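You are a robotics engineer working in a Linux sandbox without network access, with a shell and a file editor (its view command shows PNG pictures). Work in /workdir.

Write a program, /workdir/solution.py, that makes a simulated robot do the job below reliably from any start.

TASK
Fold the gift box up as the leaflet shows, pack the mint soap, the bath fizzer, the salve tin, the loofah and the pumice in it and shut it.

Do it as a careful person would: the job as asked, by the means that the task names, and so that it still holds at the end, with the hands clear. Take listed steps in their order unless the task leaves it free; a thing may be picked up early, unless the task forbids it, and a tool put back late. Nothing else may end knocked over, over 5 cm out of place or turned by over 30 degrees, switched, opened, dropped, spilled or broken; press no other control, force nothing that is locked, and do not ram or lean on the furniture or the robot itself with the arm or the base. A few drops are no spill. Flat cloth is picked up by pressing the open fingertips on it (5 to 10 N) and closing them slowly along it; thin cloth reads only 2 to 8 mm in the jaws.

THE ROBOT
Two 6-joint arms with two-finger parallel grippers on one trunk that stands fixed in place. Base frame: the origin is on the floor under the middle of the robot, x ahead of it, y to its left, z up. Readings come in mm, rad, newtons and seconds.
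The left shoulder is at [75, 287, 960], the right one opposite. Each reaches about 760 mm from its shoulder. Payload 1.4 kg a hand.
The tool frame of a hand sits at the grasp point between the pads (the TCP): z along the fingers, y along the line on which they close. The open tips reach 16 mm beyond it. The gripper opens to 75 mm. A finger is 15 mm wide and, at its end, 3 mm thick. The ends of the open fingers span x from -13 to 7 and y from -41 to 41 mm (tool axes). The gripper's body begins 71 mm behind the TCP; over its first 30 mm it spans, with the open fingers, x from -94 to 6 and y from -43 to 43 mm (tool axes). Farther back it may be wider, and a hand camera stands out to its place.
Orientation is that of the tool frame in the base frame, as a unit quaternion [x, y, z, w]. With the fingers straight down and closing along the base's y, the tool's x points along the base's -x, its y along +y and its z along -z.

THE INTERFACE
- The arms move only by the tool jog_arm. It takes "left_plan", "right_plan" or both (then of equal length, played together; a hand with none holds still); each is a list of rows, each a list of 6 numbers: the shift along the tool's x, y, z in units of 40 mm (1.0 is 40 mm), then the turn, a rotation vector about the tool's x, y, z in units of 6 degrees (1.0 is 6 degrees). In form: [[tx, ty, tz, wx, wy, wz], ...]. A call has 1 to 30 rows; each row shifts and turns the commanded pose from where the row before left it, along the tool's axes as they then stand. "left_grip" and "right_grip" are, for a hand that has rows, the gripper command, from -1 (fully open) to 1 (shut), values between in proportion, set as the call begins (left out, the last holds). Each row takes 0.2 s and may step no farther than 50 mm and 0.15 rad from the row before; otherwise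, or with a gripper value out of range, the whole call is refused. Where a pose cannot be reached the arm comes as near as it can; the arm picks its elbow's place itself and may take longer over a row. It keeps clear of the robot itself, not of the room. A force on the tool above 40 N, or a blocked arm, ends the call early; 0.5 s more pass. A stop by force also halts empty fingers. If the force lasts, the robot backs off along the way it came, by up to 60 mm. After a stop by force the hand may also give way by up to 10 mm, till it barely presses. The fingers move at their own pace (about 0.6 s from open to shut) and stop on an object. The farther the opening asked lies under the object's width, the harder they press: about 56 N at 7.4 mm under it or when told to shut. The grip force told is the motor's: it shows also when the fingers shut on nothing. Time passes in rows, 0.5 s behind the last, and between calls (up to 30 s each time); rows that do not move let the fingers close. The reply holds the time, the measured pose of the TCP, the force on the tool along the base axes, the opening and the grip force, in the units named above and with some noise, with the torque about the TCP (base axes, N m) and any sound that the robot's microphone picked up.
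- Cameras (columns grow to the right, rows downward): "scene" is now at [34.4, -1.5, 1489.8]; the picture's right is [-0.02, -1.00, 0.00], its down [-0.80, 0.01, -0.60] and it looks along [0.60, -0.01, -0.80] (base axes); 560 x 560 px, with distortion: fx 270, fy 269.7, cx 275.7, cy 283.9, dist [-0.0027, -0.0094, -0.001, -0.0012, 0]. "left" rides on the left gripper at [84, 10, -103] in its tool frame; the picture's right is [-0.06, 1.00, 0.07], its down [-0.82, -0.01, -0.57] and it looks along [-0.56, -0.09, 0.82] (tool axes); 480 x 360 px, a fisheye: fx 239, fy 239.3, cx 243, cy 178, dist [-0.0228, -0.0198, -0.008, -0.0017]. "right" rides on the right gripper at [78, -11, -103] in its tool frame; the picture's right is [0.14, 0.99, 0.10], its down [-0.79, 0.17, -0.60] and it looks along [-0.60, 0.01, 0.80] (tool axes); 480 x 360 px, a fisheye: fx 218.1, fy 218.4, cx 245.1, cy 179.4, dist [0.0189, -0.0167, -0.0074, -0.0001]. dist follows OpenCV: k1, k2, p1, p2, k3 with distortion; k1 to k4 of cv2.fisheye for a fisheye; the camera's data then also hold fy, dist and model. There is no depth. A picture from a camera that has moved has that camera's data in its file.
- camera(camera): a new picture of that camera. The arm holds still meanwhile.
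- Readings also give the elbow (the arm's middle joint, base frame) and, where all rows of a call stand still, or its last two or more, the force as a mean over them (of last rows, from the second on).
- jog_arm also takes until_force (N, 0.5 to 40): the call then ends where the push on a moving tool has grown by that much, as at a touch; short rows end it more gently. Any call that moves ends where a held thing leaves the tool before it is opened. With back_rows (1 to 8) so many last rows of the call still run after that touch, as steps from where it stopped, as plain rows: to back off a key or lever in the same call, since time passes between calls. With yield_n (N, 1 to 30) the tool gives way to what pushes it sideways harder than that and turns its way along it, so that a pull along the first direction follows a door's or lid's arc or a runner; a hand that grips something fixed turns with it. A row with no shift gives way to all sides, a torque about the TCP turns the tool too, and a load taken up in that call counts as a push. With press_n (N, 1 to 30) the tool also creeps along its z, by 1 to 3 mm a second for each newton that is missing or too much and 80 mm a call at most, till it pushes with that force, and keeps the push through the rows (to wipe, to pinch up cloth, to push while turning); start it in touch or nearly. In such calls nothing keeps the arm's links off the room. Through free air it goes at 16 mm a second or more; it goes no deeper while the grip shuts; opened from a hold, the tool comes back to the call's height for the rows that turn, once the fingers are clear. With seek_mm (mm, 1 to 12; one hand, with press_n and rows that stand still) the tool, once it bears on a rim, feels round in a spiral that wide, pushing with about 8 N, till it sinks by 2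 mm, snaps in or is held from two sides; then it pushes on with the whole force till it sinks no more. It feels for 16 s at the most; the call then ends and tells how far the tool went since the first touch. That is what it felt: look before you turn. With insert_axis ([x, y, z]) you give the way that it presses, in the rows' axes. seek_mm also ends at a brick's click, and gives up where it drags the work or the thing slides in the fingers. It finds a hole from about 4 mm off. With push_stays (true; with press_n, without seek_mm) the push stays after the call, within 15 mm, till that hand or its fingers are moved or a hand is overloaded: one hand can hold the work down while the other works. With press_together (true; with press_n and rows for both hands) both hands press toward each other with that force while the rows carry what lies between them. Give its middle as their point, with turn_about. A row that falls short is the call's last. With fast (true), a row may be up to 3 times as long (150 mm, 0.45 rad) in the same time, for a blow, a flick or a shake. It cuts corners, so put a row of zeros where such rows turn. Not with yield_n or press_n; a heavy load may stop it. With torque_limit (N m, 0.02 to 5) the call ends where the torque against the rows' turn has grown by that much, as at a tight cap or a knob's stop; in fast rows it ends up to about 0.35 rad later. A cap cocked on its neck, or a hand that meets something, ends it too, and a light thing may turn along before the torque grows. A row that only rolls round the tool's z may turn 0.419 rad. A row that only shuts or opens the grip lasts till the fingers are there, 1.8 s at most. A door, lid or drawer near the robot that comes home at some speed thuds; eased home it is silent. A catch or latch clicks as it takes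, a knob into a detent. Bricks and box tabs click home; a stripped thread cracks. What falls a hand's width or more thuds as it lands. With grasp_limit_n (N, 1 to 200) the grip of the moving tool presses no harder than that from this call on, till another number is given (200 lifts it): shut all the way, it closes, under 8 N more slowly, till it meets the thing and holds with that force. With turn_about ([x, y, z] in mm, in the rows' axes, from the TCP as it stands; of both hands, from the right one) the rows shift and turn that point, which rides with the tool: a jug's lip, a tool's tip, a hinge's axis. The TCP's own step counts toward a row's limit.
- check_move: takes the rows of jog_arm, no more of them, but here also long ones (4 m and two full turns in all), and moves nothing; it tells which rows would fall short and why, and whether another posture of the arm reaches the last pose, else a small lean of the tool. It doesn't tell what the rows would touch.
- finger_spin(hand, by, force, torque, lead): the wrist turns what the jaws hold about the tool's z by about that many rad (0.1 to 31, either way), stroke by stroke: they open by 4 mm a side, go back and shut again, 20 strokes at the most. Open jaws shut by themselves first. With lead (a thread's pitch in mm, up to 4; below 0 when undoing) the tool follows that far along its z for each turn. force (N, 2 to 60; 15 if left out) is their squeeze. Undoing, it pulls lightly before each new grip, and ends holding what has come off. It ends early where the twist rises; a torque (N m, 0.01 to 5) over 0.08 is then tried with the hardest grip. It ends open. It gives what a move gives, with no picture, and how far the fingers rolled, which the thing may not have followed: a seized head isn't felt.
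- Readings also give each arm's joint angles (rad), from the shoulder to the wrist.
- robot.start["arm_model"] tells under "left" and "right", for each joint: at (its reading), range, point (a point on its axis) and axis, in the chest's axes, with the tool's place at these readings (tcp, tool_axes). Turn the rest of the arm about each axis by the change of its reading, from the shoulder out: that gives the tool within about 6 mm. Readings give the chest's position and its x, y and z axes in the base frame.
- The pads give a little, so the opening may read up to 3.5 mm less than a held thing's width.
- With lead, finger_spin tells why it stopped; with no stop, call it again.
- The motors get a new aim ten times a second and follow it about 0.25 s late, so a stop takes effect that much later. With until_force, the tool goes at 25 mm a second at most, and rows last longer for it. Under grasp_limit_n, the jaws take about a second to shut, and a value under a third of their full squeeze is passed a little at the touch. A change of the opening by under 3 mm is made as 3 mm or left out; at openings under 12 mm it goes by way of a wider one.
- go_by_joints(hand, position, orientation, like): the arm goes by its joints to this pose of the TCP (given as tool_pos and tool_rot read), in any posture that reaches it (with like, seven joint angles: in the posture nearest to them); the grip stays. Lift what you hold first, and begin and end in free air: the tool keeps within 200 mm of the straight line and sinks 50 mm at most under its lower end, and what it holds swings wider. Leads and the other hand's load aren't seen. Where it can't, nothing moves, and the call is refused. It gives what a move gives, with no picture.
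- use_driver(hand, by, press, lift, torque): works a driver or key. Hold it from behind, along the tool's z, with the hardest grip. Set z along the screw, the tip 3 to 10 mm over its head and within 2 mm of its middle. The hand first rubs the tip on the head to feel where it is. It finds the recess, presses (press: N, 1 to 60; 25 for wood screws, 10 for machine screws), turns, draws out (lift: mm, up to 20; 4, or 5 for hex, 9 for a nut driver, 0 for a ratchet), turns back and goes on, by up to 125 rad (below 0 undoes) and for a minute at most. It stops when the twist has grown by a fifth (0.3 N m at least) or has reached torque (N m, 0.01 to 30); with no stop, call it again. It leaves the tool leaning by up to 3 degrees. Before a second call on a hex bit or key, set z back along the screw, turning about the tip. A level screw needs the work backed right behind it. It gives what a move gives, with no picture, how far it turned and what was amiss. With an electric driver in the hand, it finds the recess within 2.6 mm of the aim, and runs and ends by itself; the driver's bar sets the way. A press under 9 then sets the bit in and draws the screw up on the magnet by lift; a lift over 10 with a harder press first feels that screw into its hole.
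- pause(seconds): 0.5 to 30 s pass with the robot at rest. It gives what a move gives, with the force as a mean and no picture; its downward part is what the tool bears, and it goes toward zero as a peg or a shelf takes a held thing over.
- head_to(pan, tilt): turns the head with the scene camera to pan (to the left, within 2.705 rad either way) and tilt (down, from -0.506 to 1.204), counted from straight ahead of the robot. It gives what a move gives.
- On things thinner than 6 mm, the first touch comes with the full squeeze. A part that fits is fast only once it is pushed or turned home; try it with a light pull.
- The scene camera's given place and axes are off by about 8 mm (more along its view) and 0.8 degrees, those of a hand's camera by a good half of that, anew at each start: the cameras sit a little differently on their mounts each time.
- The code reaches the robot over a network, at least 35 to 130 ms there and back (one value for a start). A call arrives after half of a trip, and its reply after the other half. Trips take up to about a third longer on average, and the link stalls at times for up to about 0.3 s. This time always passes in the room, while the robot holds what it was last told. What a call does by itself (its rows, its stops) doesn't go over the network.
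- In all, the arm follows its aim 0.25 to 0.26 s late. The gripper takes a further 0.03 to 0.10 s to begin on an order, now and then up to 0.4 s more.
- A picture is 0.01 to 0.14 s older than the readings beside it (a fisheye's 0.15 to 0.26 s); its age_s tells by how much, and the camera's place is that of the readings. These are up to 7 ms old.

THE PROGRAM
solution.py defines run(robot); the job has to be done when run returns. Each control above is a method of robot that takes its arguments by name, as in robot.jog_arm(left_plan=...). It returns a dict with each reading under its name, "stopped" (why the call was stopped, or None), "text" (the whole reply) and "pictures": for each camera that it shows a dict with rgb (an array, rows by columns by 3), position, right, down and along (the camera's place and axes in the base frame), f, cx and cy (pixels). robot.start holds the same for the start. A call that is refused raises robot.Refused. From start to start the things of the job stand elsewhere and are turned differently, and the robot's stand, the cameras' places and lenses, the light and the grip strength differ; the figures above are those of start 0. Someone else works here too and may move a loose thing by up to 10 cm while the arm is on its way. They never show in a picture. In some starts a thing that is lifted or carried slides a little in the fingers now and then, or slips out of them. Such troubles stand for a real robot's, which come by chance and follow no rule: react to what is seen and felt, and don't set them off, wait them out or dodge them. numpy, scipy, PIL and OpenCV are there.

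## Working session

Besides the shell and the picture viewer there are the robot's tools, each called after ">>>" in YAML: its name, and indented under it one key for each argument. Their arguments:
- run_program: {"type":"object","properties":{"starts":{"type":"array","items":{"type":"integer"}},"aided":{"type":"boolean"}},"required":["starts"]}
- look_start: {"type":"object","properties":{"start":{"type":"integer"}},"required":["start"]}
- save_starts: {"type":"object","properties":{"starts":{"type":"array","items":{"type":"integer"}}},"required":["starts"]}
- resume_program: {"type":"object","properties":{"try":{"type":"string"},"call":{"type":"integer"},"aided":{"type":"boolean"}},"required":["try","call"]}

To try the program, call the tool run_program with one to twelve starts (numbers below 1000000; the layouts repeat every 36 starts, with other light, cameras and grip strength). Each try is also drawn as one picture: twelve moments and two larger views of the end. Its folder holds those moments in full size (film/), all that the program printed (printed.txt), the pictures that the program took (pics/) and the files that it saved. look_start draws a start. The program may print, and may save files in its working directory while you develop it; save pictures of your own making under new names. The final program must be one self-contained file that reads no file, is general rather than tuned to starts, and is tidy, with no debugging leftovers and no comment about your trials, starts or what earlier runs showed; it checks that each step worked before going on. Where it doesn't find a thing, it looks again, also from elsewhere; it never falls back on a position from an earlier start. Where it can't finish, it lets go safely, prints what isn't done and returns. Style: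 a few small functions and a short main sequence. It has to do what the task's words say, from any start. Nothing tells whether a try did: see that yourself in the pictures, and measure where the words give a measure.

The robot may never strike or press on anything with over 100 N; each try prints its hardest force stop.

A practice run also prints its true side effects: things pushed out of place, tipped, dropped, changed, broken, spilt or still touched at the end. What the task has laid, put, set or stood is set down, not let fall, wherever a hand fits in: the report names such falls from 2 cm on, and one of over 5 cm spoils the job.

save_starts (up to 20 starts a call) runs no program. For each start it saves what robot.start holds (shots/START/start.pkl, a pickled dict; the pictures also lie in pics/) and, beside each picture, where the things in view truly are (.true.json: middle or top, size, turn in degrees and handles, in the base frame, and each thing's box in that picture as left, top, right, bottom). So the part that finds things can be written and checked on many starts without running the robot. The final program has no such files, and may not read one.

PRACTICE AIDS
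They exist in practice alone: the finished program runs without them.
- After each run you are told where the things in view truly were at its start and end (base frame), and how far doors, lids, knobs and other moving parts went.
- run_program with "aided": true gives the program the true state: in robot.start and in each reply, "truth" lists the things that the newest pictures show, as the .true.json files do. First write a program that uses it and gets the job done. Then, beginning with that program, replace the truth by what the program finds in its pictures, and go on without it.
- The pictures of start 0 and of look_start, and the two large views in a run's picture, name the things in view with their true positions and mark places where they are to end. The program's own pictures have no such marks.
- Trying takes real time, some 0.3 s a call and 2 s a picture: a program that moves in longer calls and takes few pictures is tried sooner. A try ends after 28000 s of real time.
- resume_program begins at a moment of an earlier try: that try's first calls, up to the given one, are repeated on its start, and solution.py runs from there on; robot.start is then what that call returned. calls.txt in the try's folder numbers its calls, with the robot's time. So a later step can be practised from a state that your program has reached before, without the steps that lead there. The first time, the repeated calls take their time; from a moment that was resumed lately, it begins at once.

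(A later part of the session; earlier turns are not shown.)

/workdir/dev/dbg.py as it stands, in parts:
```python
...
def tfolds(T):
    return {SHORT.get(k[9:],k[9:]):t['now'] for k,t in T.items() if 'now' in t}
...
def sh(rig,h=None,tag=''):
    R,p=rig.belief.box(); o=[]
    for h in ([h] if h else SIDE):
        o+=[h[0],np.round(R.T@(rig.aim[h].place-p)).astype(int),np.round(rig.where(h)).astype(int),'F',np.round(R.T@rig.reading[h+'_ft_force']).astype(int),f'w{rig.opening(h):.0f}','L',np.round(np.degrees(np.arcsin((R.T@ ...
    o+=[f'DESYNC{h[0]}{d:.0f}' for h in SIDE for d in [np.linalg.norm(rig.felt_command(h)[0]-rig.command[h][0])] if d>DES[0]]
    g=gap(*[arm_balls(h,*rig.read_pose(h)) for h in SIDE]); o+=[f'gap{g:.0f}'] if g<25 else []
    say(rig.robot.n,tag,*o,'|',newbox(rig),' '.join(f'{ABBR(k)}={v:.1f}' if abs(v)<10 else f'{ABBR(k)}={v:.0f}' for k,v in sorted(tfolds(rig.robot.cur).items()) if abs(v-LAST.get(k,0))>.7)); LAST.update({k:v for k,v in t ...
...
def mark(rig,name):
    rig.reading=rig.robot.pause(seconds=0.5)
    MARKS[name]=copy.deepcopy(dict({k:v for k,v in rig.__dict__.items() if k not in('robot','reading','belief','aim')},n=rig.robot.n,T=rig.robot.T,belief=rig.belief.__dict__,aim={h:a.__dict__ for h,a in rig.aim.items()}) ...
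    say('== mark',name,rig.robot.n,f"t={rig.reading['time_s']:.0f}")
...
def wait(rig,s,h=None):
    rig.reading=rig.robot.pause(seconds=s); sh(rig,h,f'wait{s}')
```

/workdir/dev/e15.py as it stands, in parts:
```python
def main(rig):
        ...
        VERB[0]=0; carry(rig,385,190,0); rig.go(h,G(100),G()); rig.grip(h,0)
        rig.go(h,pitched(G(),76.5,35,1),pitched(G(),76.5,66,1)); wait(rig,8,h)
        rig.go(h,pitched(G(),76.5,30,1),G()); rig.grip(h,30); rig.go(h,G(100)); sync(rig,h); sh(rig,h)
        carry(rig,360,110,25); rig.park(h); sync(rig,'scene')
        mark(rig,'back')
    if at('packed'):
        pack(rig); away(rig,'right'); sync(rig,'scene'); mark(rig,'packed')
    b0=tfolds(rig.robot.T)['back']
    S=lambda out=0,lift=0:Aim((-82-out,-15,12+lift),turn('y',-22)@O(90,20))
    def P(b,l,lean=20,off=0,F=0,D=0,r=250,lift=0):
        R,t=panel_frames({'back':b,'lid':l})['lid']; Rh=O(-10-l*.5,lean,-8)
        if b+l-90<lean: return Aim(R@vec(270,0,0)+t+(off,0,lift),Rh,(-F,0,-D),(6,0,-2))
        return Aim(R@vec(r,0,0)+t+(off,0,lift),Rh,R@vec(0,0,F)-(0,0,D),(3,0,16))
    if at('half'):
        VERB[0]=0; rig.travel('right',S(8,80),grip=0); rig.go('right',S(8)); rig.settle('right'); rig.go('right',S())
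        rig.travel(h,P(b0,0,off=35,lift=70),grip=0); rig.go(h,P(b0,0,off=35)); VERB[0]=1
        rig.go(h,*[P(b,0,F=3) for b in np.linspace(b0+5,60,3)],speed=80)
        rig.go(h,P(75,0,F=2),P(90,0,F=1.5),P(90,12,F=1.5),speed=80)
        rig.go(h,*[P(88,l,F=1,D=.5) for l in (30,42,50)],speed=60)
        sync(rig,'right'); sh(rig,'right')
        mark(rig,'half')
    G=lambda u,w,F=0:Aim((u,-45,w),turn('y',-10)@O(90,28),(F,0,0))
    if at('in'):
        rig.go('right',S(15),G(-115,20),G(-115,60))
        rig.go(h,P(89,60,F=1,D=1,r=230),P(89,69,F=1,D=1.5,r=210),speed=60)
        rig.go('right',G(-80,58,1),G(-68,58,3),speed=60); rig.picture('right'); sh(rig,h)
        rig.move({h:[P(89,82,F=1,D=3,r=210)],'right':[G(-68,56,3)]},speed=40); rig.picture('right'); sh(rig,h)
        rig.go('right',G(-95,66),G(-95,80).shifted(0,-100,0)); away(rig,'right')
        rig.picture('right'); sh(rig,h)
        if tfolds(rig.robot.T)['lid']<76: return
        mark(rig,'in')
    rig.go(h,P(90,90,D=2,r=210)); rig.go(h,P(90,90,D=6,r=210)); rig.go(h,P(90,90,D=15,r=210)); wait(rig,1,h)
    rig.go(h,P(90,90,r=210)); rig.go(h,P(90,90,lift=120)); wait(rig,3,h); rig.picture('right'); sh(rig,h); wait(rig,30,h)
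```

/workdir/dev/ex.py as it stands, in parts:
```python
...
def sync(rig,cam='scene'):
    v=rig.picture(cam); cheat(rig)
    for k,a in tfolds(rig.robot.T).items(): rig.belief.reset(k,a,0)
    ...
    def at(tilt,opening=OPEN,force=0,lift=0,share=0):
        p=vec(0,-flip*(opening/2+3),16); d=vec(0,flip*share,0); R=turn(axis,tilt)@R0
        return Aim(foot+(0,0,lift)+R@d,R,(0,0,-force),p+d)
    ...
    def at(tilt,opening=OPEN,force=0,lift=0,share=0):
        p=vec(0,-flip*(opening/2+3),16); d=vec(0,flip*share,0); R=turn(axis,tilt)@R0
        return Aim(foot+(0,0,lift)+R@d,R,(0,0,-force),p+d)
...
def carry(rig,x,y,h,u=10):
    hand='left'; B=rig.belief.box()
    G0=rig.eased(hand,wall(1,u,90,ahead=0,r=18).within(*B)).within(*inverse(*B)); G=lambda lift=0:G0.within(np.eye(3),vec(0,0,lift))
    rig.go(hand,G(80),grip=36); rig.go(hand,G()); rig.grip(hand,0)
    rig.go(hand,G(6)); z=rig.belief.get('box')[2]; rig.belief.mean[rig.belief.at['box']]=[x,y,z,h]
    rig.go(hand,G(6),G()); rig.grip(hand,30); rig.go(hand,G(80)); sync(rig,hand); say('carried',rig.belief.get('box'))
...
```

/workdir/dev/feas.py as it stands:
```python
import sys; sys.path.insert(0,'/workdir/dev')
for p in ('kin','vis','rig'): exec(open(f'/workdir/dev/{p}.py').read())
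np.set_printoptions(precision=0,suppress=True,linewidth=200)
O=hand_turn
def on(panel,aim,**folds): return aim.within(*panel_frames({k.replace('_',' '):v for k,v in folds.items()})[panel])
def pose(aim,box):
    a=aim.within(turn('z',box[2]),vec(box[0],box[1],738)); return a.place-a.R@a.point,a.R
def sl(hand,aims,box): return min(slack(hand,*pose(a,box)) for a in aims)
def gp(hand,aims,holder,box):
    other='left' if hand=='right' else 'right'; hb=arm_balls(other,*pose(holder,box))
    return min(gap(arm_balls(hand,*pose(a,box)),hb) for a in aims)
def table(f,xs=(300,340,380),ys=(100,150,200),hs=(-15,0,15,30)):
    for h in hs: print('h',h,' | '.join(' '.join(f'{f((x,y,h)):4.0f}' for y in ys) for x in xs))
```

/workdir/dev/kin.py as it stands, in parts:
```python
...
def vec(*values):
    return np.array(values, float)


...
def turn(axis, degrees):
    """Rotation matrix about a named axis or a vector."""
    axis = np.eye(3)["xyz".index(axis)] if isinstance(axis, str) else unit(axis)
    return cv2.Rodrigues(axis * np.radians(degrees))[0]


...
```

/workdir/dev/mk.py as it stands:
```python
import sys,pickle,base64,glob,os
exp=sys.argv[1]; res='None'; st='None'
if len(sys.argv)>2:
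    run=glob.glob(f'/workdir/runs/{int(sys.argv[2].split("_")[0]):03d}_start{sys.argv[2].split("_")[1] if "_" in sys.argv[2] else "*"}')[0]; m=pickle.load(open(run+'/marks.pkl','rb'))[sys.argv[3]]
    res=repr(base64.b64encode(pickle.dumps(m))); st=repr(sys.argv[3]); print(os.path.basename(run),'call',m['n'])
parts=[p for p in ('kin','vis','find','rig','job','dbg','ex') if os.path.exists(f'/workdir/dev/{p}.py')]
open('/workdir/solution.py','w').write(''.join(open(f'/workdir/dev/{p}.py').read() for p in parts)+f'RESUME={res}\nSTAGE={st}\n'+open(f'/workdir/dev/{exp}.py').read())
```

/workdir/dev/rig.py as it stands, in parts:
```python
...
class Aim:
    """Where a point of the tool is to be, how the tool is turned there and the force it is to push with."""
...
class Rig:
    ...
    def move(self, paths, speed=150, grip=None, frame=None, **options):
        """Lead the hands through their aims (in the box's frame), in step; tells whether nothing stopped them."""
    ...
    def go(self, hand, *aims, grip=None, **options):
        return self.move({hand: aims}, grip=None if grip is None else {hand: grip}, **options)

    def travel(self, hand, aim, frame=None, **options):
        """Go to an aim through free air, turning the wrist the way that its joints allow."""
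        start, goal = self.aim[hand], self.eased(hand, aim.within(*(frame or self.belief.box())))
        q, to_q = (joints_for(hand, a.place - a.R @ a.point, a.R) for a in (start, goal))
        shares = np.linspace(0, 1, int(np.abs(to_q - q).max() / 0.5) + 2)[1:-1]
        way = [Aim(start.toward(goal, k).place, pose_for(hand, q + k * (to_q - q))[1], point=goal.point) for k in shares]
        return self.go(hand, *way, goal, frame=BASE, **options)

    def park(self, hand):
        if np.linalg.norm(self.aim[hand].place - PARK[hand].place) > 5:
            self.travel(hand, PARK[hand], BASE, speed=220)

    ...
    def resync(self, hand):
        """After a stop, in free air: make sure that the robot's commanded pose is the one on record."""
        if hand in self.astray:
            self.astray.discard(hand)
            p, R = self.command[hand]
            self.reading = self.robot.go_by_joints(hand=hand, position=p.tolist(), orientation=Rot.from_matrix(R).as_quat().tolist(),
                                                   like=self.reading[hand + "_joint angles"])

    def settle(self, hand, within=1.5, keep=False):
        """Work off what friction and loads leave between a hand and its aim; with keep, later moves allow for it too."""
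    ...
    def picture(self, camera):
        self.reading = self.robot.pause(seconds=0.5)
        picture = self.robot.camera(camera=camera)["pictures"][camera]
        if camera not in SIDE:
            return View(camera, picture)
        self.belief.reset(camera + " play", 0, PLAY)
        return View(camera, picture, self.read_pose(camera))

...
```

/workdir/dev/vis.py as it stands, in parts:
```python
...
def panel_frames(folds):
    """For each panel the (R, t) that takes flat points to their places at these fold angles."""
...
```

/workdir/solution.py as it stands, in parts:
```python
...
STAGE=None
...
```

>>> run_program:
  starts: [27]
  aided: true

```text
start 27: the program ran to its end; ended at 46 s after 36 calls; force stops 0; side effects: none; picture: runs/071_start27/film.png
truly, at the start (base frame, mm): gift box middle [368.0, 120.0, 733.0], turned -84.0 degrees; mint soap middle [384.0, -274.0, 752.0], turned 57.0 degrees; gift box inside top [370.0, 121.0, 735.0], turned -84.0 degrees; bath fizzer middle [412.0, -210.0, 752.0], turned -143.0 degrees; salve tin middle [305.0, -267.0, 752.0], turned -82.0 degrees; loofah middle [333.0, -169.0, 753.0]; pumice middle [378.0, -97.0, 753.0], turned 0.0 degrees; gift box front wall middle [267.0, 110.0, 733.0], turned to -0.0 degrees (shut 90.0, open 0.0); gift box wall top middle [240.0, 107.0, 733.0], turned to -0.0 degrees (shut 90.0, open 0.0); gift box inner wall middle [212.0, 104.0, 733.0], turned to -0.0 degrees (shut 90.0, open 0.0); treats board middle [362.0, -198.0, 736.0], turned 159.0 degrees; gift box right front ear middle [279.0, -11.0, 733.0], turned to -0.0 degrees (shut 90.0, open 0.0); gift box right side middle [381.0, 0.0, 733.0], turned to 0.0 degrees (shut 90.0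, open 0.0); gift box left front ear middle [253.0, 230.0, 733.0], turned to -0.0 degrees (shut 90.0, open 0.0); gift box left side middle [355.0, 241.0, 733.0], turned to 0.0 degrees (shut 90.0, open 0.0); gift box back wall middle [469.0, 131.0, 733.0], turned to -0.0 degrees (shut 90.0, open 0.0)
truly, at the end (base frame, mm): gift box middle [368.0, 120.0, 733.0], turned -84.0 degrees; mint soap middle [384.0, -274.0, 752.0], turned 57.0 degrees; gift box inside top [370.0, 121.0, 735.0], turned -84.0 degrees; bath fizzer middle [412.0, -210.0, 752.0], turned -143.0 degrees; salve tin middle [305.0, -267.0, 752.0], turned -82.0 degrees; loofah middle [333.0, -169.0, 753.0]; pumice middle [378.0, -97.0, 753.0], turned 0.0 degrees; gift box left side middle [355.0, 241.0, 733.0], turned to 0.0 degrees (shut 90.0, open 0.0); gift box left back ear middle [455.0, 251.0, 733.0], turned to 0.0 degrees (shut 90.0, open 0.0); gift box left front ear middle [253.0, 230.0, 733.0], turned to -0.0 degrees (shut 90.0, open 0.0); gift box left lid wing middle [556.0, 252.0, 733.0], turned to 0.0 degrees (shut 90.0, open 0.0); gift box back wall middle [469.0, 131.0, 733.0], turned to -0.0 degrees (shut 90.0, open 0.0); gift box lid middle [564.0, 141.0, 733.0], turned to 0.0 degrees (shut 90.0, open 0.0); gift box front wall middle [267.0, 110.0, 733.0], turned to -0.0 degrees (shut 90.0, open 0.0); gift box wall top middle [240.0, 107.0, 733.0], turned to -0.0 degrees (shut 90.0, open 0.0); treats board middle [362.0, -198.0, 736.0], turned 159.0 degrees
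truly, parts that move: gift box front wall turns from 90 (shut) to 0 (open) degrees: -0 at the start, -0 to -0 on the way, -0 at the end; gift box wall top turns from 90 (shut) to 0 (open) degrees: -0 at the start, -0 to -0 on the way, -0 at the end; gift box inner wall turns from 90 (shut) to 0 (open) degrees: -0 at the start, -0 to -0 on the way, -0 at the end; gift box right front ear turns from 90 (shut) to 0 (open) degrees: -0 at the start, -0 to -0 on the way, -0 at the end; gift box right side turns from 90 (shut) to 0 (open) degrees: 0 at the start, 0 to 0 on the way, 0 at the end; gift box left front ear turns from 90 (shut) to 0 (open) degrees: -0 at the start, -0 to -0 on the way, -0 at the end; gift box left side turns from 90 (shut) to 0 (open) degrees: 0 at the start, 0 to 0 on the way, 0 at the end; gift box back wall turns from 90 (shut) to 0 (open) degrees: -0 at the start, -0 to -0 on the way, -0 at the end
```

```bash
cd /workdir && dev/L
```

```text
base [0.2 -0. -0.4 -0. -0. 0.] [0.7 0.4 1.8 0.3 0.3 0.1]
time_s: 11.4 | left_tool_pos: [396.1, 300.8, 862.6] | left_tool_rot: [-0.001, 0.996, 0.002, 0.084] | left_ft_force: [0.1, 0.0, -1.2] | left_wrist_torque: [0.01, 0.0, 0.01] | left_gripper_width: 74.9 | left_grasp_force: 0.1 | left_joint angles: [0.0, 0.342, 0.0, 1.885, 0.747, 1.574, 0.002] | left_elbow: [169.0, 299.
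meas-cmd [-1.1 0.8 -3.2]
gbj [1.2 -1.2 2.9 -0.2 -0.2 -0.] [0.9 0.8 1.9 0.2 0.3 0.1]
time_s: 20.3 | left_tool_pos: [397.9, 299.8, 865.1] | left_tool_rot: [-0.001, 0.996, 0.002, 0.086] | left_ft_force: [0.8, -0.2, 0.5] | left_wrist_torque: [0.02, -0.02, 0.03] | left_gripper_width: 74.9 | left_grasp_force: 0.1 | left_joint angles: [0.002, 0.34, 0.0, 1.876, 0.754, 1.574, 0.003] | left_elbow: [167.9, 2
meas-cmd [0.7 -0.2 -0.7]
gbj [-1. 0.3 0.5 -0.3 -0.1 -0.1] [1. 0.4 1.9 0.3 0.3 0.1]
 !! 22 stopped stopped in row 1 (left hand): the force on the tool changed by as much as was asked; the commanded pose now lies on the row's line, as far along as the tool got
time_s: 29.3 | left_tool_pos: [396.1, 300.4, 863.9] | left_tool_rot: [-0.001, 0.996, 0.001, 0.086] | left_ft_force: [-1.2, -0.1, -0.1] | left_wrist_torque: [0.0, -0.02, -0.02] | left_gripper_width: 74.9 | left_grasp_force: 0.2 | left_joint angles: [0.0, 0.337, 0.0, 1.885, 0.747, 1.573, 0.0] | left_elbow: [167.1, 30
until [0.7 -0.6 -0.5 -0.4 -0.3 -0.4] [0.9 0.5 2. 0.3 0.4 0.1]
 !! 29 stopped stopped in row 1 (left hand): the force on the tool changed by as much as was asked; the commanded pose now lies on the row's line, as far along as the tool got
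time_s: 38.2 | left_tool_pos: [397.1, 299.2, 862.7] | left_tool_rot: [0.003, 0.996, 0.0, 0.088] | left_ft_force: [-1.7, 0.5, 0.6] | left_wrist_torque: [0.0, -0.01, -0.01] | left_gripper_width: 74.9 | left_grasp_force: 0.1 | left_joint angles: [0.003, 0.339, 0.0, 1.888, 0.738, 1.571, -0.002] | left_elbow: [168.0, 30
until [1.5 0.7 -0.8 -0.4 -0. 0.2] [0.7 0.3 1.4 0.2 0.4 0.1]
left hand would fall short: row 1 (row 1: joint 2 at its end (1 is at the shoulder); short by 731.0 mm and 0.0 rad; no clear posture reaches the last pose from here)
```

```bash
cd /workdir && cat > /tmp/f.py <<'E'
exec(open('/workdir/dev/feas.py').read())
box=(353,110,23)
def P(b,l,Rh,r,v):
    R,t=panel_frames({'back':b,'lid':l})['lid']; return Aim(R@vec(r,v,0)+t,Rh,point=(3,0,16))
for name,Rh in (('old',O(-45,20,-8)),('a',O(-60,20,-8)),('b',O(-75,25,0)),('c',O(-90,25,0)),('d',O(-20,10,-25)),('e',O(0,10,-30))):
  for gname,Rg in (('old',turn('y',-10)@O(90,28)),('g2',turn('y',-22)@O(90,25)),('g3',O(0,10,30)),('g4',O(20,10,30))):
    G=[Aim((u,-45,58),Rg) for u in (-115,-68)]; A=[P(89,l,Rh,210,15) for l in (69,82)]
    print(name,gname,round(sl('left',A,box)),round(sl('right',G,box)),round(min(gp('left',A,g,box) for g in G)),end=' | ')
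  print()
E
python3 /tmp/f.py
```

```text
old old 43 26 19 | old g2 43 2 33 | old g3 43 -5 27 | old g4 43 29 5 | 
a old 50 26 26 | a g2 50 2 38 | a g3 50 -5 20 | a g4 50 29 -1 | 
b old 44 26 -2 | b g2 44 2 25 | b g3 44 -5 24 | b g4 44 29 8 | 
c old 46 26 -8 | c g2 46 2 17 | c g3 46 -5 32 | c g4 46 29 10 | 
d old 44 26 45 | d g2 44 2 60 | d g3 44 -5 73 | d g4 44 29 51 | 
e old 34 26 44 | e g2 34 2 37 | e g3 34 -5 79 | e g4 34 29 60 | 
```

```bash
cd /workdir && python3 - <<'E'
s=open('dev/e15.py').read()
s=s.replace("Rh=O(-10-l*.5,lean,-8)","k=min(l/60,1); Rh=O(-10-10*k,lean-10*k,-8-17*k); v=10")
s=s.replace("vec(270,0,0)","vec(270,v,0)").replace("vec(r,0,0)","vec(r,v,0)").replace("(-82-out,-15,","(-82-out,-5,")
s=s.replace("        VERB[0]=0; rig.travel('right',S(8,80)","        rig.astray.add(h); rig.resync(h); VERB[0]=0; rig.travel('right',S(8,80)")
s=s.replace("if tfolds(rig.robot.T)['lid']<76: return","if tfolds(rig.robot.T)['lid']<76 or tfolds(rig.robot.T)['flap']<72: return")
open('dev/e15.py','w').write(s)
E
python3 dev/mk.py e15 70_27 packed
```

```text
070_start27 call 517
```

>>> resume_program:
  try: "070_start27"
  call: 517
  aided: true

```text
start 27: the program ran to its end; ended at 827 s after 36 calls; force stops 0; side effects: none; picture: runs/072_start27/film.png
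truly, at the start (base frame, mm): gift box middle [368.0, 120.0, 733.0], turned -84.0 degrees; mint soap middle [384.0, -274.0, 752.0], turned 57.0 degrees; gift box inside top [370.0, 121.0, 735.0], turned -84.0 degrees; bath fizzer middle [412.0, -210.0, 752.0], turned -143.0 degrees; salve tin middle [305.0, -267.0, 752.0], turned -82.0 degrees; loofah middle [333.0, -169.0, 753.0]; pumice middle [378.0, -97.0, 753.0], turned 0.0 degrees; gift box front wall middle [267.0, 110.0, 733.0], turned to -0.0 degrees (shut 90.0, open 0.0); gift box wall top middle [240.0, 107.0, 733.0], turned to -0.0 degrees (shut 90.0, open 0.0); gift box inner wall middle [212.0, 104.0, 733.0], turned to -0.0 degrees (shut 90.0, open 0.0); treats board middle [362.0, -198.0, 736.0], turned 159.0 degrees; gift box right front ear middle [279.0, -11.0, 733.0], turned to -0.0 degrees (shut 90.0, open 0.0); gift box right side middle [381.0, 0.0, 733.0], turned to 0.0 degrees (shut 90.0, open 0.0); gift box left front ear middle [253.0, 230.0, 733.0], turned to -0.0 degrees (shut 90.0, open 0.0); gift box left side middle [355.0, 241.0, 733.0], turned to 0.0 degrees (shut 90.0, open 0.0); gift box back wall middle [469.0, 131.0, 733.0], turned to -0.0 degrees (shut 90.0, open 0.0)
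truly, at the end (base frame, mm): gift box middle [361.0, 94.0, 733.0], turned -64.0 degrees; mint soap middle [415.0, 60.0, 746.0], turned 7.0 degrees; gift box inside top [363.0, 95.0, 735.0], turned -64.0 degrees; bath fizzer middle [369.0, 88.0, 745.0], turned -30.0 degrees; salve tin middle [356.0, 31.0, 745.0], turned -25.0 degrees; loofah middle [315.0, 126.0, 746.0]; pumice middle [366.0, 154.0, 747.0], turned 46.0 degrees; gift box wall top middle [295.0, 62.0, 782.0], turned to 89.3 degrees (shut 90.0, open 0.0); gift box lid flap middle [437.0, 131.0, 920.0], turned to 65.9 degrees (shut 90.0, open 0.0); gift box right lid wing middle [479.0, 51.0, 844.0], turned to 95.0 degrees (shut 90.0, open 0.0); gift box right side middle [403.0, 7.0, 758.0], turned to 90.1 degrees (shut 90.0, open 0.0); gift box front wall middle [292.0, 60.0, 758.0], turned to 89.4 degrees (shut 90.0, open 0.0); gift box left lid wing middle [400.0, 214.0, 844.0], turned to 93.7 degrees (shut 90.0, open 0.0); gift box left side middle [319.0, 180.0, 758.0], turned to 91.4 degrees (shut 90.0, open 0.0); gift box lid middle [457.0, 140.0, 841.0], turned to 44.4 degrees (shut 90.0, open 0.0); gift box right back ear middle [458.0, 64.0, 758.0], turned to 87.7 degrees (shut 90.0, open 0.0)
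truly, parts that move: gift box front wall turns from 90 (shut) to 0 (open) degrees: -0 at the start, -0 to 89.4 on the way, 89.4 at the end; gift box wall top turns from 90 (shut) to 0 (open) degrees: -0 at the start, -0 to 89.4 on the way, 89.3 at the end; gift box inner wall turns from 90 (shut) to 0 (open) degrees: -0 at the start, -0 to 89.8 on the way, 89.8 at the end; gift box right front ear turns from 90 (shut) to 0 (open) degrees: -0 at the start, -0 to 89.6 on the way, 89.6 at the end; gift box right side turns from 90 (shut) to 0 (open) degrees: 0 at the start, 0 to 90.1 on the way, 90.1 at the end; gift box left front ear turns from 90 (shut) to 0 (open) degrees: -0 at the start, -0 to -0 on the way, -0 at the end; gift box left side turns from 90 (shut) to 0 (open) degrees: 0 at the start, 0 to 91.6 on the way, 91.4 at the end; gift box back wall turns from 90 (shut) to 0 (open) degrees: -0 at the start, -0.1 to 90.5 on the way, 85.8 at the end
```

```bash
cd /workdir && dev/L | grep -v -e '->' ; dev/P - | tail -c 300
```

```text
525 l [175 10 168] [168 11 165] F [4 -1 1] w0 L [16 -11] | [-4 -3 -1] -0.6 flap=66 front=89 inner=90 ls=91 lw=94 lid=10 rs=90 rw=95 top=89
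526 l [48 10 192] [45 10 189] F [1 2 -1] w0 L [14 -14] gap0 | [-4 -3 0] 0.4 tilt1 
527 l [-13 10 135] [-11 11 134] F [2 0 0] w0 L [5 -24] gap-8 | [-4 -3 -1] 0.4 lid=46
529 r [-76 -3 12] [-80 -5 12] F [-2 -1 0] w0 L [21 20] gap-8 | [1 -2 -1] -0.6 rfe=90
== mark half 530 t=770
531 r [-115 -45 60] [-116 -47 57] F [3 3 -2] w0 L [9 28] | 
532 l [0 10 84] [-9 13 83] F [-2 1 3] w0 L [0 -26] | back=90 lid=72
533 r [-68 -45 58] [-65 -49 57] F [-1 0 0] w0 L [10 28] | [7 -2 -1] 2.4 flap=91 lid=73
535 l [0 10 84] [-5 11 83] F [0 2 3] w0 L [1 -26] | 
536 l [-5 10 66] [-3 11 80] F [-1 7 18] w0 L [1 -27] r [-68 -45 56] [-64 -49 58] F [-3 -1 1] w0 L [10 28] | flap=86 lid=78
538 l [-5 10 66] [-3 10 80] F [1 5 17] w0 L [1 -27] | 
539 r [-95 -145 80] [-94 -146 77] F [3 1 -1] w0 L [9 28] | back=86
540 r [0 -200 120] [0 -201 119] F [6 0 0] w0 L [5 20] | lbe=89
542 l [-5 10 66] [-3 10 80] F [1 4 14] w0 L [1 -27] | 
== mark in 543 t=786
544 l [-8 10 52] [-3 -1 80] F [-1 9 18] w0 L [1 -31] | [7 -15 -1] 2.4 flap=86
545 l [-8 10 52] [-3 0 79] F [0 7 23] w0 L [1 -30] | 
546 l [-8 10 52] [-6 3 74] F [0 6 30] w0 L [0 -30] | 
547 wait1 l [-8 10 52] [-5 3 74] F [1 6 29] w0 L [0 -30] | 
548 l [-8 10 52] [-2 -4 80] F [-2 6 14] w0 L [1 -32] | [8 -17 -1] 2.4 flap=85
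549 l [-47 10 172] [-48 11 170] F [0 -1 -3] w0 L [1 -27] | [7 -17 -1] 2.4 flap=66 lid=44 rbe=88
550 wait3 l [-47 10 172] [-48 10 170] F [0 0 -2] w0 L [1 -27] | 
552 l [-47 10 172] [-48 10 170] F [1 0 -1] w0 L [1 -27] | 
553 wait30 l [-47 10 172] [-48 10 170] F [1 0 -2] w0 L [1 -27] | 
[(0, '583_right'), (1, '589_right'), (2, '592_right'), (3, '596_right'), (4, '606_right')]
```

```bash
cd /workdir && cat > /tmp/f.py <<'E'
exec(open('/workdir/dev/feas.py').read())
def P(b,l,Rh,r,v):
    R,t=panel_frames({'back':b,'lid':l})['lid']; return Aim(R@vec(r,v,0)+t,Rh,point=(3,0,16))
for box in ((350,150,50),(350,150,70),(340,170,90)):
 print(box)
 for name,Rh in (('a',O(-20,10,-25)),('b',O(-45,10,-20)),('c',O(-90,10,0)),('d',O(-90,10,-20)),('e',O(-70,15,-10))):
  for gname,f in (('90,0',lambda t:turn('y',-t)@O(90,0)),('-90,0',lambda t:turn('y',-t)@O(-90,0)),('-90,10',lambda t:turn('y',-t)@O(-90,10))):
    G=[Aim((-72,-20,38),f(t)) for t in (40,15)]; A=[P(89,l,Rh,240,10) for l in (0,30,50)]; B=[P(89,l,Rh,230,10) for l in (60,82)]
    print(name,gname,round(sl('left',A+B+[P(20,0,Rh,280,0)],box)),round(sl('right',G,box)),round(gp('left',A,G[0],box)),round(gp('left',B,G[1],box)),end=' | ')
  print()
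E
python3 /tmp/f.py
```

```text
(350, 150, 50)
a 90,0 22 3 3 -14 | a -90,0 22 10 52 -36 | a -90,10 22 2 53 -34 | 
b 90,0 28 3 42 -4 | b -90,0 28 10 81 -5 | b -90,10 28 2 79 -14 | 
c 90,0 32 3 48 -28 | c -90,0 32 10 48 -37 | c -90,10 32 2 52 -41 | 
d 90,0 -19 3 85 3 | d -90,0 -19 10 89 0 | d -90,10 -19 2 88 6 | 
e 90,0 34 3 61 -18 | e -90,0 34 10 85 1 | e -90,10 34 2 70 -3 | 
(350, 150, 70)
a 90,0 29 15 20 -7 | a -90,0 29 44 52 -36 | a -90,10 29 29 56 -34 | 
b 90,0 31 15 57 -6 | b -90,0 31 44 81 -5 | b -90,10 31 29 79 -14 | 
c 90,0 34 15 46 -42 | c -90,0 34 44 55 -36 | c -90,10 34 29 54 -46 | 
d 90,0 25 15 84 0 | d -90,0 25 44 91 13 | d -90,10 25 29 88 7 | 
e 90,0 28 15 61 -20 | e -90,0 28 44 88 5 | e -90,10 28 29 84 -14 | 
(340, 170, 90)
a 90,0 19 -7 41 -8 | a -90,0 19 38 52 -36 | a -90,10 19 52 56 -34 | 
b 90,0 33 -7 70 0 | b -90,0 33 38 81 -5 | b -90,10 33 52 79 -14 | 
c 90,0 34 -7 56 -35 | c -90,0 34 38 70 -23 | c -90,10 34 52 63 -51 | 
d 90,0 34 -7 88 12 | d -90,0 34 38 91 24 | d -90,10 34 52 88 13 | 
e 90,0 27 -7 71 -19 | e -90,0 27 38 88 16 | e -90,10 27 52 84 -11 | 
```

```bash
cd /workdir && cat > dev/e17.py <<'E'
def main(rig):
    h='left'; DES[0]=80; order=['packed','set','half','in']; at=lambda n:order.index(STAGE)<order.index(n)
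    if at('set'):
        VERB[0]=0; rig.astray.add(h); rig.resync(h); rig.park('right'); carry(rig,345,160,78); rig.park(h); sync(rig,'scene'); sh(rig,h); mark(rig,'set')
    b0=tfolds(rig.robot.T)['back']
    S=lambda t,o,lift=0,D=0,out=0:Aim((-68.5-out,-10,52.5+lift),turn('y',-t)@O(-90,3),(0,0,-D),(0,o/2,7))
    def P(b,l,off=0,F=0,D=0,r=250,lift=0):
        R,t=panel_frames({'back':b,'lid':l})['lid']; Rh=O(-90,10,-22); v=0
        if b+l<65: return Aim(R@vec(270,v,0)+t+(off,0,lift),Rh,(-F,0,-D),(0,-4,-2))
        return Aim(R@vec(r,v,0)+t+(off,0,lift),Rh,R@vec(0,0,F)-(0,0,D),(0,-2,16))
    if at('half'):
        VERB[0]=0; rig.travel('right',S(40,30,80),grip=30); rig.go('right',S(40,30,25)); rig.settle('right'); rig.go('right',S(40,30),S(40,30,D=4)); rig.go('right',S(40,22,D=5),grip=22); sh(rig,'right')
        rig.travel(h,P(b0,0,off=35,lift=70),grip=0); rig.go(h,P(b0,0,off=35)); VERB[0]=1
        rig.go(h,*[P(b,0,F=3) for b in np.linspace(b0+5,60,3)],speed=80)
        rig.go(h,P(75,0,F=2),P(90,0,F=1.5),P(90,12,F=1.5),speed=80)
        rig.go(h,*[P(88,l,F=1,D=.5) for l in (30,42,52)],speed=60)
        rig.picture('right'); sh(rig,'right')
        mark(rig,'half')
    if at('in'):
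        rig.move({h:[P(89,60,F=1,D=1)],'right':[S(25,22,D=5)]},speed=60); rig.picture('right'); sh(rig,h)
        for l in (68,75,82): rig.go(h,P(89,l,F=2,D=2),speed=50)
        rig.picture('right'); sh(rig,'right')
        if tfolds(rig.robot.T)['lid']<77: return
        rig.go('right',S(25,22),S(25,22,30,out=16),speed=60); rig.go('right',S(25,22,70,out=70)); rig.picture('right'); sh(rig,h)
        mark(rig,'in')
    rig.go(h,P(90,90,D=4),speed=50); rig.go(h,P(90,90,D=12)); wait(rig,1,h)
    rig.go(h,P(90,90)); rig.go(h,P(90,90,lift=120)); wait(rig,3,h); rig.picture('right'); sh(rig,h); wait(rig,30,h)
E
python3 dev/mk.py e17 70_27 packed
```

```text
070_start27 call 517
```

>>> resume_program:
  try: "070_start27"
  call: 517
  aided: true

```text
start 27: the program ran to its end; ended at 796 s after 36 calls; force stops 1, the hardest at 44 N; side effects: gb lid is still touched; picture: runs/073_start27/film.png
truly, at the start (base frame, mm): gift box middle [368.0, 120.0, 733.0], turned -84.0 degrees; mint soap middle [384.0, -274.0, 752.0], turned 57.0 degrees; gift box inside top [370.0, 121.0, 735.0], turned -84.0 degrees; bath fizzer middle [412.0, -210.0, 752.0], turned -143.0 degrees; salve tin middle [305.0, -267.0, 752.0], turned -82.0 degrees; loofah middle [333.0, -169.0, 753.0]; pumice middle [378.0, -97.0, 753.0], turned 0.0 degrees; gift box front wall middle [267.0, 110.0, 733.0], turned to -0.0 degrees (shut 90.0, open 0.0); gift box wall top middle [240.0, 107.0, 733.0], turned to -0.0 degrees (shut 90.0, open 0.0); gift box inner wall middle [212.0, 104.0, 733.0], turned to -0.0 degrees (shut 90.0, open 0.0); treats board middle [362.0, -198.0, 736.0], turned 159.0 degrees; gift box right front ear middle [279.0, -11.0, 733.0], turned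 to -0.0 degrees (shut 90.0, open 0.0); gift box right side middle [381.0, 0.0, 733.0], turned to 0.0 degrees (shut 90.0, open 0.0); gift box left front ear middle [253.0, 230.0, 733.0], turned to -0.0 degrees (shut 90.0, open 0.0); gift box left side middle [355.0, 241.0, 733.0], turned to 0.0 degrees (shut 90.0, open 0.0); gift box back wall middle [469.0, 131.0, 733.0], turned to -0.0 degrees (shut 90.0, open 0.0)
truly, at the end (base frame, mm): gift box middle [344.0, 144.0, 733.0], turned -13.0 degrees; mint soap middle [404.0, 167.0, 746.0], turned 58.0 degrees; gift box inside top [345.0, 146.0, 735.0], turned -13.0 degrees; bath fizzer middle [353.0, 149.0, 745.0], turned 22.0 degrees; salve tin middle [390.0, 102.0, 745.0], turned 27.0 degrees; loofah middle [290.0, 130.0, 747.0]; pumice middle [300.0, 186.0, 747.0], turned 98.0 degrees; gift box wall top middle [328.0, 72.0, 782.0], turned to 89.7 degrees (shut 90.0, open 0.0); gift box front wall middle [327.0, 69.0, 758.0], turned to 89.4 degrees (shut 90.0, open 0.0); gift box inner wall middle [328.0, 76.0, 758.0], turned to 89.4 degrees (shut 90.0, open 0.0); gift box lid middle [349.0, 167.0, 825.0], turned to 57.9 degrees (shut 90.0, open 0.0); gift box lid flap middle [332.0, 93.0, 859.0], turned to 62.5 degrees (shut 90.0, open 0.0); gift box left lid wing middle [258.0, 174.0, 812.0], turned to 93.8 degrees (shut 90.0, open 0.0); gift box right lid wing middle [434.0, 133.0, 812.0], turned to 95.1 degrees (shut 90.0, open 0.0); gift box right side middle [438.0, 122.0, 758.0], turned to 90.1 degrees (shut 90.0, open 0.0); gift box back wall middle [362.0, 221.0, 758.0], turned to 85.3 degrees (shut 90.0, open 0.0)
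truly, parts that move: gift box front wall turns from 90 (shut) to 0 (open) degrees: -0 at the start, -0 to 89.4 on the way, 89.4 at the end; gift box wall top turns from 90 (shut) to 0 (open) degrees: -0 at the start, -0 to 89.7 on the way, 89.7 at the end; gift box inner wall turns from 90 (shut) to 0 (open) degrees: -0 at the start, -0 to 89.8 on the way, 89.4 at the end; gift box right front ear turns from 90 (shut) to 0 (open) degrees: -0 at the start, -0 to -0 on the way, -0 at the end; gift box right side turns from 90 (shut) to 0 (open) degrees: 0 at the start, 0 to 90.1 on the way, 90.1 at the end; gift box left front ear turns from 90 (shut) to 0 (open) degrees: -0 at the start, -0 to -0 on the way, -0 at the end; gift box left side turns from 90 (shut) to 0 (open) degrees: 0 at the start, 0 to 91.6 on the way, 90.4 at the end; gift box back wall turns from 90 (shut) to 0 (open) degrees: -0 at the start, -0 to 85.3 on the way, 85.3 at the end
```

```bash
cd /workdir && dev/L | grep -v -e '->' ; dev/P - | tail -c 300
```

```text
carried [343.4 154. 732.3 77.5]
531 l [376 179 208] [376 179 208] F [-1 1 -1] w30 L [0 0] | [1 -2 -1] -0.6 back=18 flap=65 lbe=87 ls=90 lw=94 lid=-0.8 rbe=87 rw=95
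== mark set 532 t=768
537 r [-68 -10 52] [-71 -11 50] F [0 -1 4] w22 L [40 -3] | [-1 -2 -1] -0.6 front=89 inner=90 rs=90 top=89
540 l [175 0 168] [170 0 167] F [2 -1 -1] w0 L [-23 -10] | [-8 -2 -1] -1.6 lid=10
541 l [52 0 173] [49 -1 172] F [3 -5 1] w0 L [-22 -10] | 
542 l [-16 0 132] [-15 0 133] F [1 2 2] w0 L [-22 -10] | lid=47
544 r [-68 -10 52] [-75 -10 46] F [0 2 5] w22 L [38 -3] | 
== mark half 545 t=789
546 l [-28 0 116] [-20 0 121] F [5 -2 9] w0 L [-20 -10] r [-68 -10 52] [-77 -10 45] F [-1 0 2] w22 L [24 -3] | [-9 -4 -1] -0.6 flap=63 lid=62
548 l [-28 0 116] [-20 0 121] F [5 0 10] w0 L [-20 -10] | 
549 l [-36 0 101] [-21 0 119] F [12 1 22] w0 L [-20 -10] | 
550 l [-41 0 87] [-21 0 118] F [13 4 29] w0 L [-20 -10] | 
 !! 551 stopped stopped in row 2 (left hand): the force on the tool passed its limit at 44 N (the readings are from after the stop); the commanded pose is now the measured one
551 l [-9 7 136] [-9 7 136] F [1 1 2] w0 L [-19 -10] | [-10 -3 -1] -0.6 lid=58
553 r [-89 -10 49] [-89 -10 49] F [0 0 0] w22 L [25 -2] | back=85
[(0, '582_left'), (1, '585_scene'), (2, '598_right'), (3, '602_right'), (4, '607_right')]
```

```bash
cd /workdir && dev/P - 2 3 4
```

```text
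(no output)
```

View /tmp/a.png

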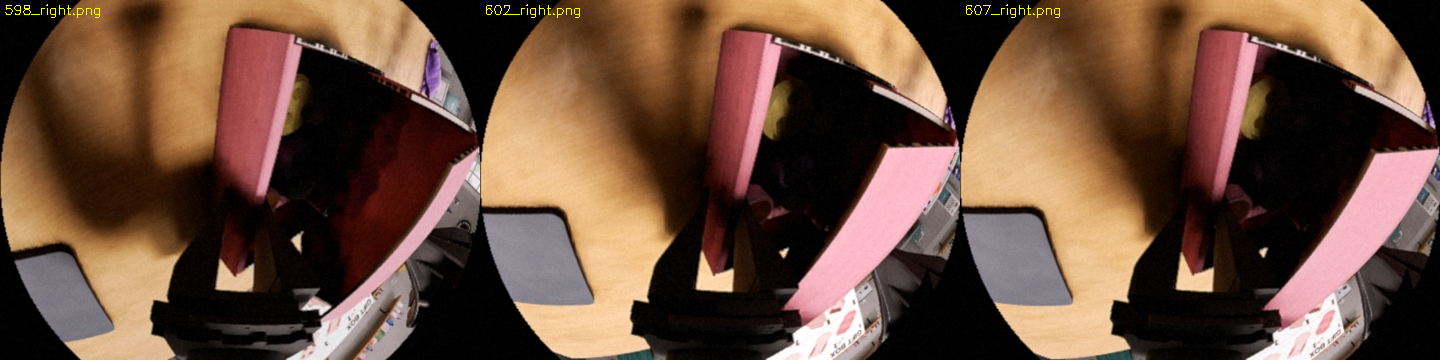

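```bash
cd /workdir && python3 - <<'E'
s=open('dev/e17.py').read()
i=s.index("        rig.move({h:[P(89,60"); j=s.index("        mark(rig,'in')")
s=s[:i]+'''        sync(rig,'right'); rig.go('right',S(45,22,D=5))
        rig.go(h,P(87,62,F=1,D=1),P(87,70,F=1,D=1),speed=60); rig.picture('right'); sh(rig,h)
        rig.go('right',S(32,22,D=5),speed=60); rig.go('right',S(20,22,D=5),speed=60); rig.picture('right'); sh(rig,h)
        for l in (77,84):
            rig.go(h,P(87,l,F=2,D=2),speed=50)
            if rig.reading['left_ft_force'][2]>15: break
        rig.picture('right'); sh(rig,'right')
        if tfolds(rig.robot.T)['lid']<79: return
        rig.go('right',S(25,22),S(25,22,30,out=16),speed=60); rig.go('right',S(25,22,70,out=70)); rig.picture('right'); sh(rig,h)
'''+s[j:]
open('dev/e17.py','w').write(s)
E
python3 dev/mk.py e17 73_27 half
```

```text
073_start27 call 545
```

>>> resume_program:
  try: "073_start27"
  call: 545
  aided: true

```text
start 27: the program ran to its end; ended at 847 s after 28 calls; force stops 0; side effects: none; picture: runs/074_start27/film.png
truly, at the start (base frame, mm): gift box middle [368.0, 120.0, 733.0], turned -84.0 degrees; mint soap middle [384.0, -274.0, 752.0], turned 57.0 degrees; gift box inside top [370.0, 121.0, 735.0], turned -84.0 degrees; bath fizzer middle [412.0, -210.0, 752.0], turned -143.0 degrees; salve tin middle [305.0, -267.0, 752.0], turned -82.0 degrees; loofah middle [333.0, -169.0, 753.0]; pumice middle [378.0, -97.0, 753.0], turned 0.0 degrees; gift box front wall middle [267.0, 110.0, 733.0], turned to -0.0 degrees (shut 90.0, open 0.0); gift box wall top middle [240.0, 107.0, 733.0], turned to -0.0 degrees (shut 90.0, open 0.0); gift box inner wall middle [212.0, 104.0, 733.0],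 turned to -0.0 degrees (shut 90.0, open 0.0); treats board middle [362.0, -198.0, 736.0], turned 159.0 degrees; gift box right front ear middle [279.0, -11.0, 733.0], turned to -0.0 degrees (shut 90.0, open 0.0); gift box right side middle [381.0, 0.0, 733.0], turned to 0.0 degrees (shut 90.0, open 0.0); gift box left front ear middle [253.0, 230.0, 733.0], turned to -0.0 degrees (shut 90.0, open 0.0); gift box left side middle [355.0, 241.0, 733.0], turned to 0.0 degrees (shut 90.0, open 0.0); gift box back wall middle [469.0, 131.0, 733.0], turned to -0.0 degrees (shut 90.0, open 0.0)
truly, at the end (base frame, mm): gift box middle [340.0, 125.0, 733.0], turned -16.0 degrees; mint soap middle [402.0, 146.0, 746.0], turned 55.0 degrees; gift box inside top [341.0, 126.0, 735.0], turned -16.0 degrees; bath fizzer middle [350.0, 131.0, 745.0], turned 19.0 degrees; salve tin middle [385.0, 81.0, 745.0], turned 24.0 degrees; loofah middle [285.0, 113.0, 746.0]; pumice middle [299.0, 169.0, 747.0], turned 95.0 degrees; gift box wall top middle [320.0, 54.0, 782.0], turned to 90.3 degrees (shut 90.0, open 0.0); gift box front wall middle [319.0, 51.0, 758.0], turned to 89.4 degrees (shut 90.0, open 0.0); gift box inner wall middle [321.0, 58.0, 758.0], turned to 88.9 degrees (shut 90.0, open 0.0); gift box lid flap middle [322.0, 62.0, 757.0], turned to 85.0 degrees (shut 90.0, open 0.0); gift box lid middle [342.0, 131.0, 779.0], turned to 94.6 degrees (shut 90.0, open 0.0); gift box left lid wing middle [254.0, 154.0, 761.0], turned to 93.8 degrees (shut 90.0, open 0.0); gift box right lid wing middle [428.0, 104.0, 761.0], turned to 95.0 degrees (shut 90.0, open 0.0); gift box right side middle [433.0, 98.0, 758.0], turned to 90.1 degrees (shut 90.0, open 0.0); gift box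 left side middle [248.0, 151.0, 758.0], turned to 90.4 degrees (shut 90.0, open 0.0)
truly, parts that move: gift box front wall turns from 90 (shut) to 0 (open) degrees: -0 at the start, -0 to 89.4 on the way, 89.4 at the end; gift box wall top turns from 90 (shut) to 0 (open) degrees: -0 at the start, -0 to 90.3 on the way, 90.3 at the end; gift box inner wall turns from 90 (shut) to 0 (open) degrees: -0 at the start, -0 to 89.8 on the way, 88.9 at the end; gift box right front ear turns from 90 (shut) to 0 (open) degrees: -0 at the start, -0 to -0 on the way, -0 at the end; gift box right side turns from 90 (shut) to 0 (open) degrees: 0 at the start, 0 to 90.1 on the way, 90.1 at the end; gift box left front ear turns from 90 (shut) to 0 (open) degrees: -0 at the start, -0 to -0 on the way, -0 at the end; gift box left side turns from 90 (shut) to 0 (open) degrees: 0 at the start, 0 to 91.6 on the way, 90.4 at the end; gift box back wall turns from 90 (shut) to 0 (open) degrees: -0 at the start, -0 to 90.5 on the way, 88 at the end
```

```bash
cd /workdir && dev/L | grep -v -e '->' ; dev/P - | tail -c 300
```

```text
548 r [-68 -10 52] [-72 -11 47] F [0 0 4] w22 L [44 -3] | [1 -3 7] -0.6 tilt6 back=90 flap=66 front=89 inner=90 lw=94 lid=45 rs=90 rw=95 top=89
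549 l [-34 0 101] [-19 0 109] F [5 2 13] w0 L [-19 -11] | [-1 -4 7] -0.6 tilt6 back=84 flap=53 lid=68
551 l [-34 0 101] [-19 0 109] F [6 1 12] w0 L [-19 -11] | 
552 r [-68 -10 52] [-79 -11 46] F [-3 0 4] w22 L [31 -3] | [-12 -6 -1] -0.6 flap=67 inner=89 lid=65 top=90
553 r [-68 -10 52] [-79 -11 43] F [-3 1 2] w22 L [18 -3] gap16 | back=86 flap=95
555 l [-34 0 101] [-21 -2 105] F [3 0 4] w0 L [-19 -11] gap15 | 
556 l [-40 0 87] [-31 -1 87] F [3 0 5] w0 L [-19 -11] gap12 | back=89 flap=102 lid=73
557 l [-43 0 72] [-33 -2 73] F [1 0 6] w0 L [-19 -11] gap17 | back=88 flap=104 ls=90 lid=82
559 r [-68 -10 52] [-79 -11 43] F [-1 0 1] w22 L [18 -3] gap17 | 
560 r [-84 -10 82] [-92 -9 74] F [3 -2 -2] w22 L [23 -3] | [-20 -3 -1] -2.6 back=86 flap=92
561 r [-138 -10 122] [-139 -11 120] F [3 -3 0] w22 L [25 -3] | 
563 l [-43 0 72] [-40 1 75] F [1 -1 3] w0 L [-21 -10] | 
== mark in 564 t=806
565 l [-47 0 52] [-43 1 51] F [1 3 5] w0 L [-21 -10] | back=88 flap=86 lid=94
566 l [-47 0 52] [-41 2 50] F [1 -1 13] w0 L [-20 -10] | 
567 wait1 l [-47 0 52] [-42 2 50] F [1 -1 11] w0 L [-20 -10] | 
568 l [-47 0 52] [-45 1 53] F [0 1 2] w0 L [-21 -10] | 
569 l [-47 0 172] [-46 0 168] F [0 0 0] w0 L [-21 -10] | 
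570 wait3 l [-47 0 172] [-46 0 168] F [0 0 0] w0 L [-21 -10] | 
572 l [-47 0 172] [-46 0 168] F [0 0 -1] w0 L [-21 -10] | 
573 wait30 l [-47 0 172] [-46 0 168] F [0 -1 0] w0 L [-21 -10] | 
[(0, '603_right'), (1, '607_right'), (2, '611_right'), (3, '615_right'), (4, '619_right'), (5, '628_right')]
```

```bash
cd /workdir && dev/P 074 0 1 2 3 4 5
```

```text
(no output)
```

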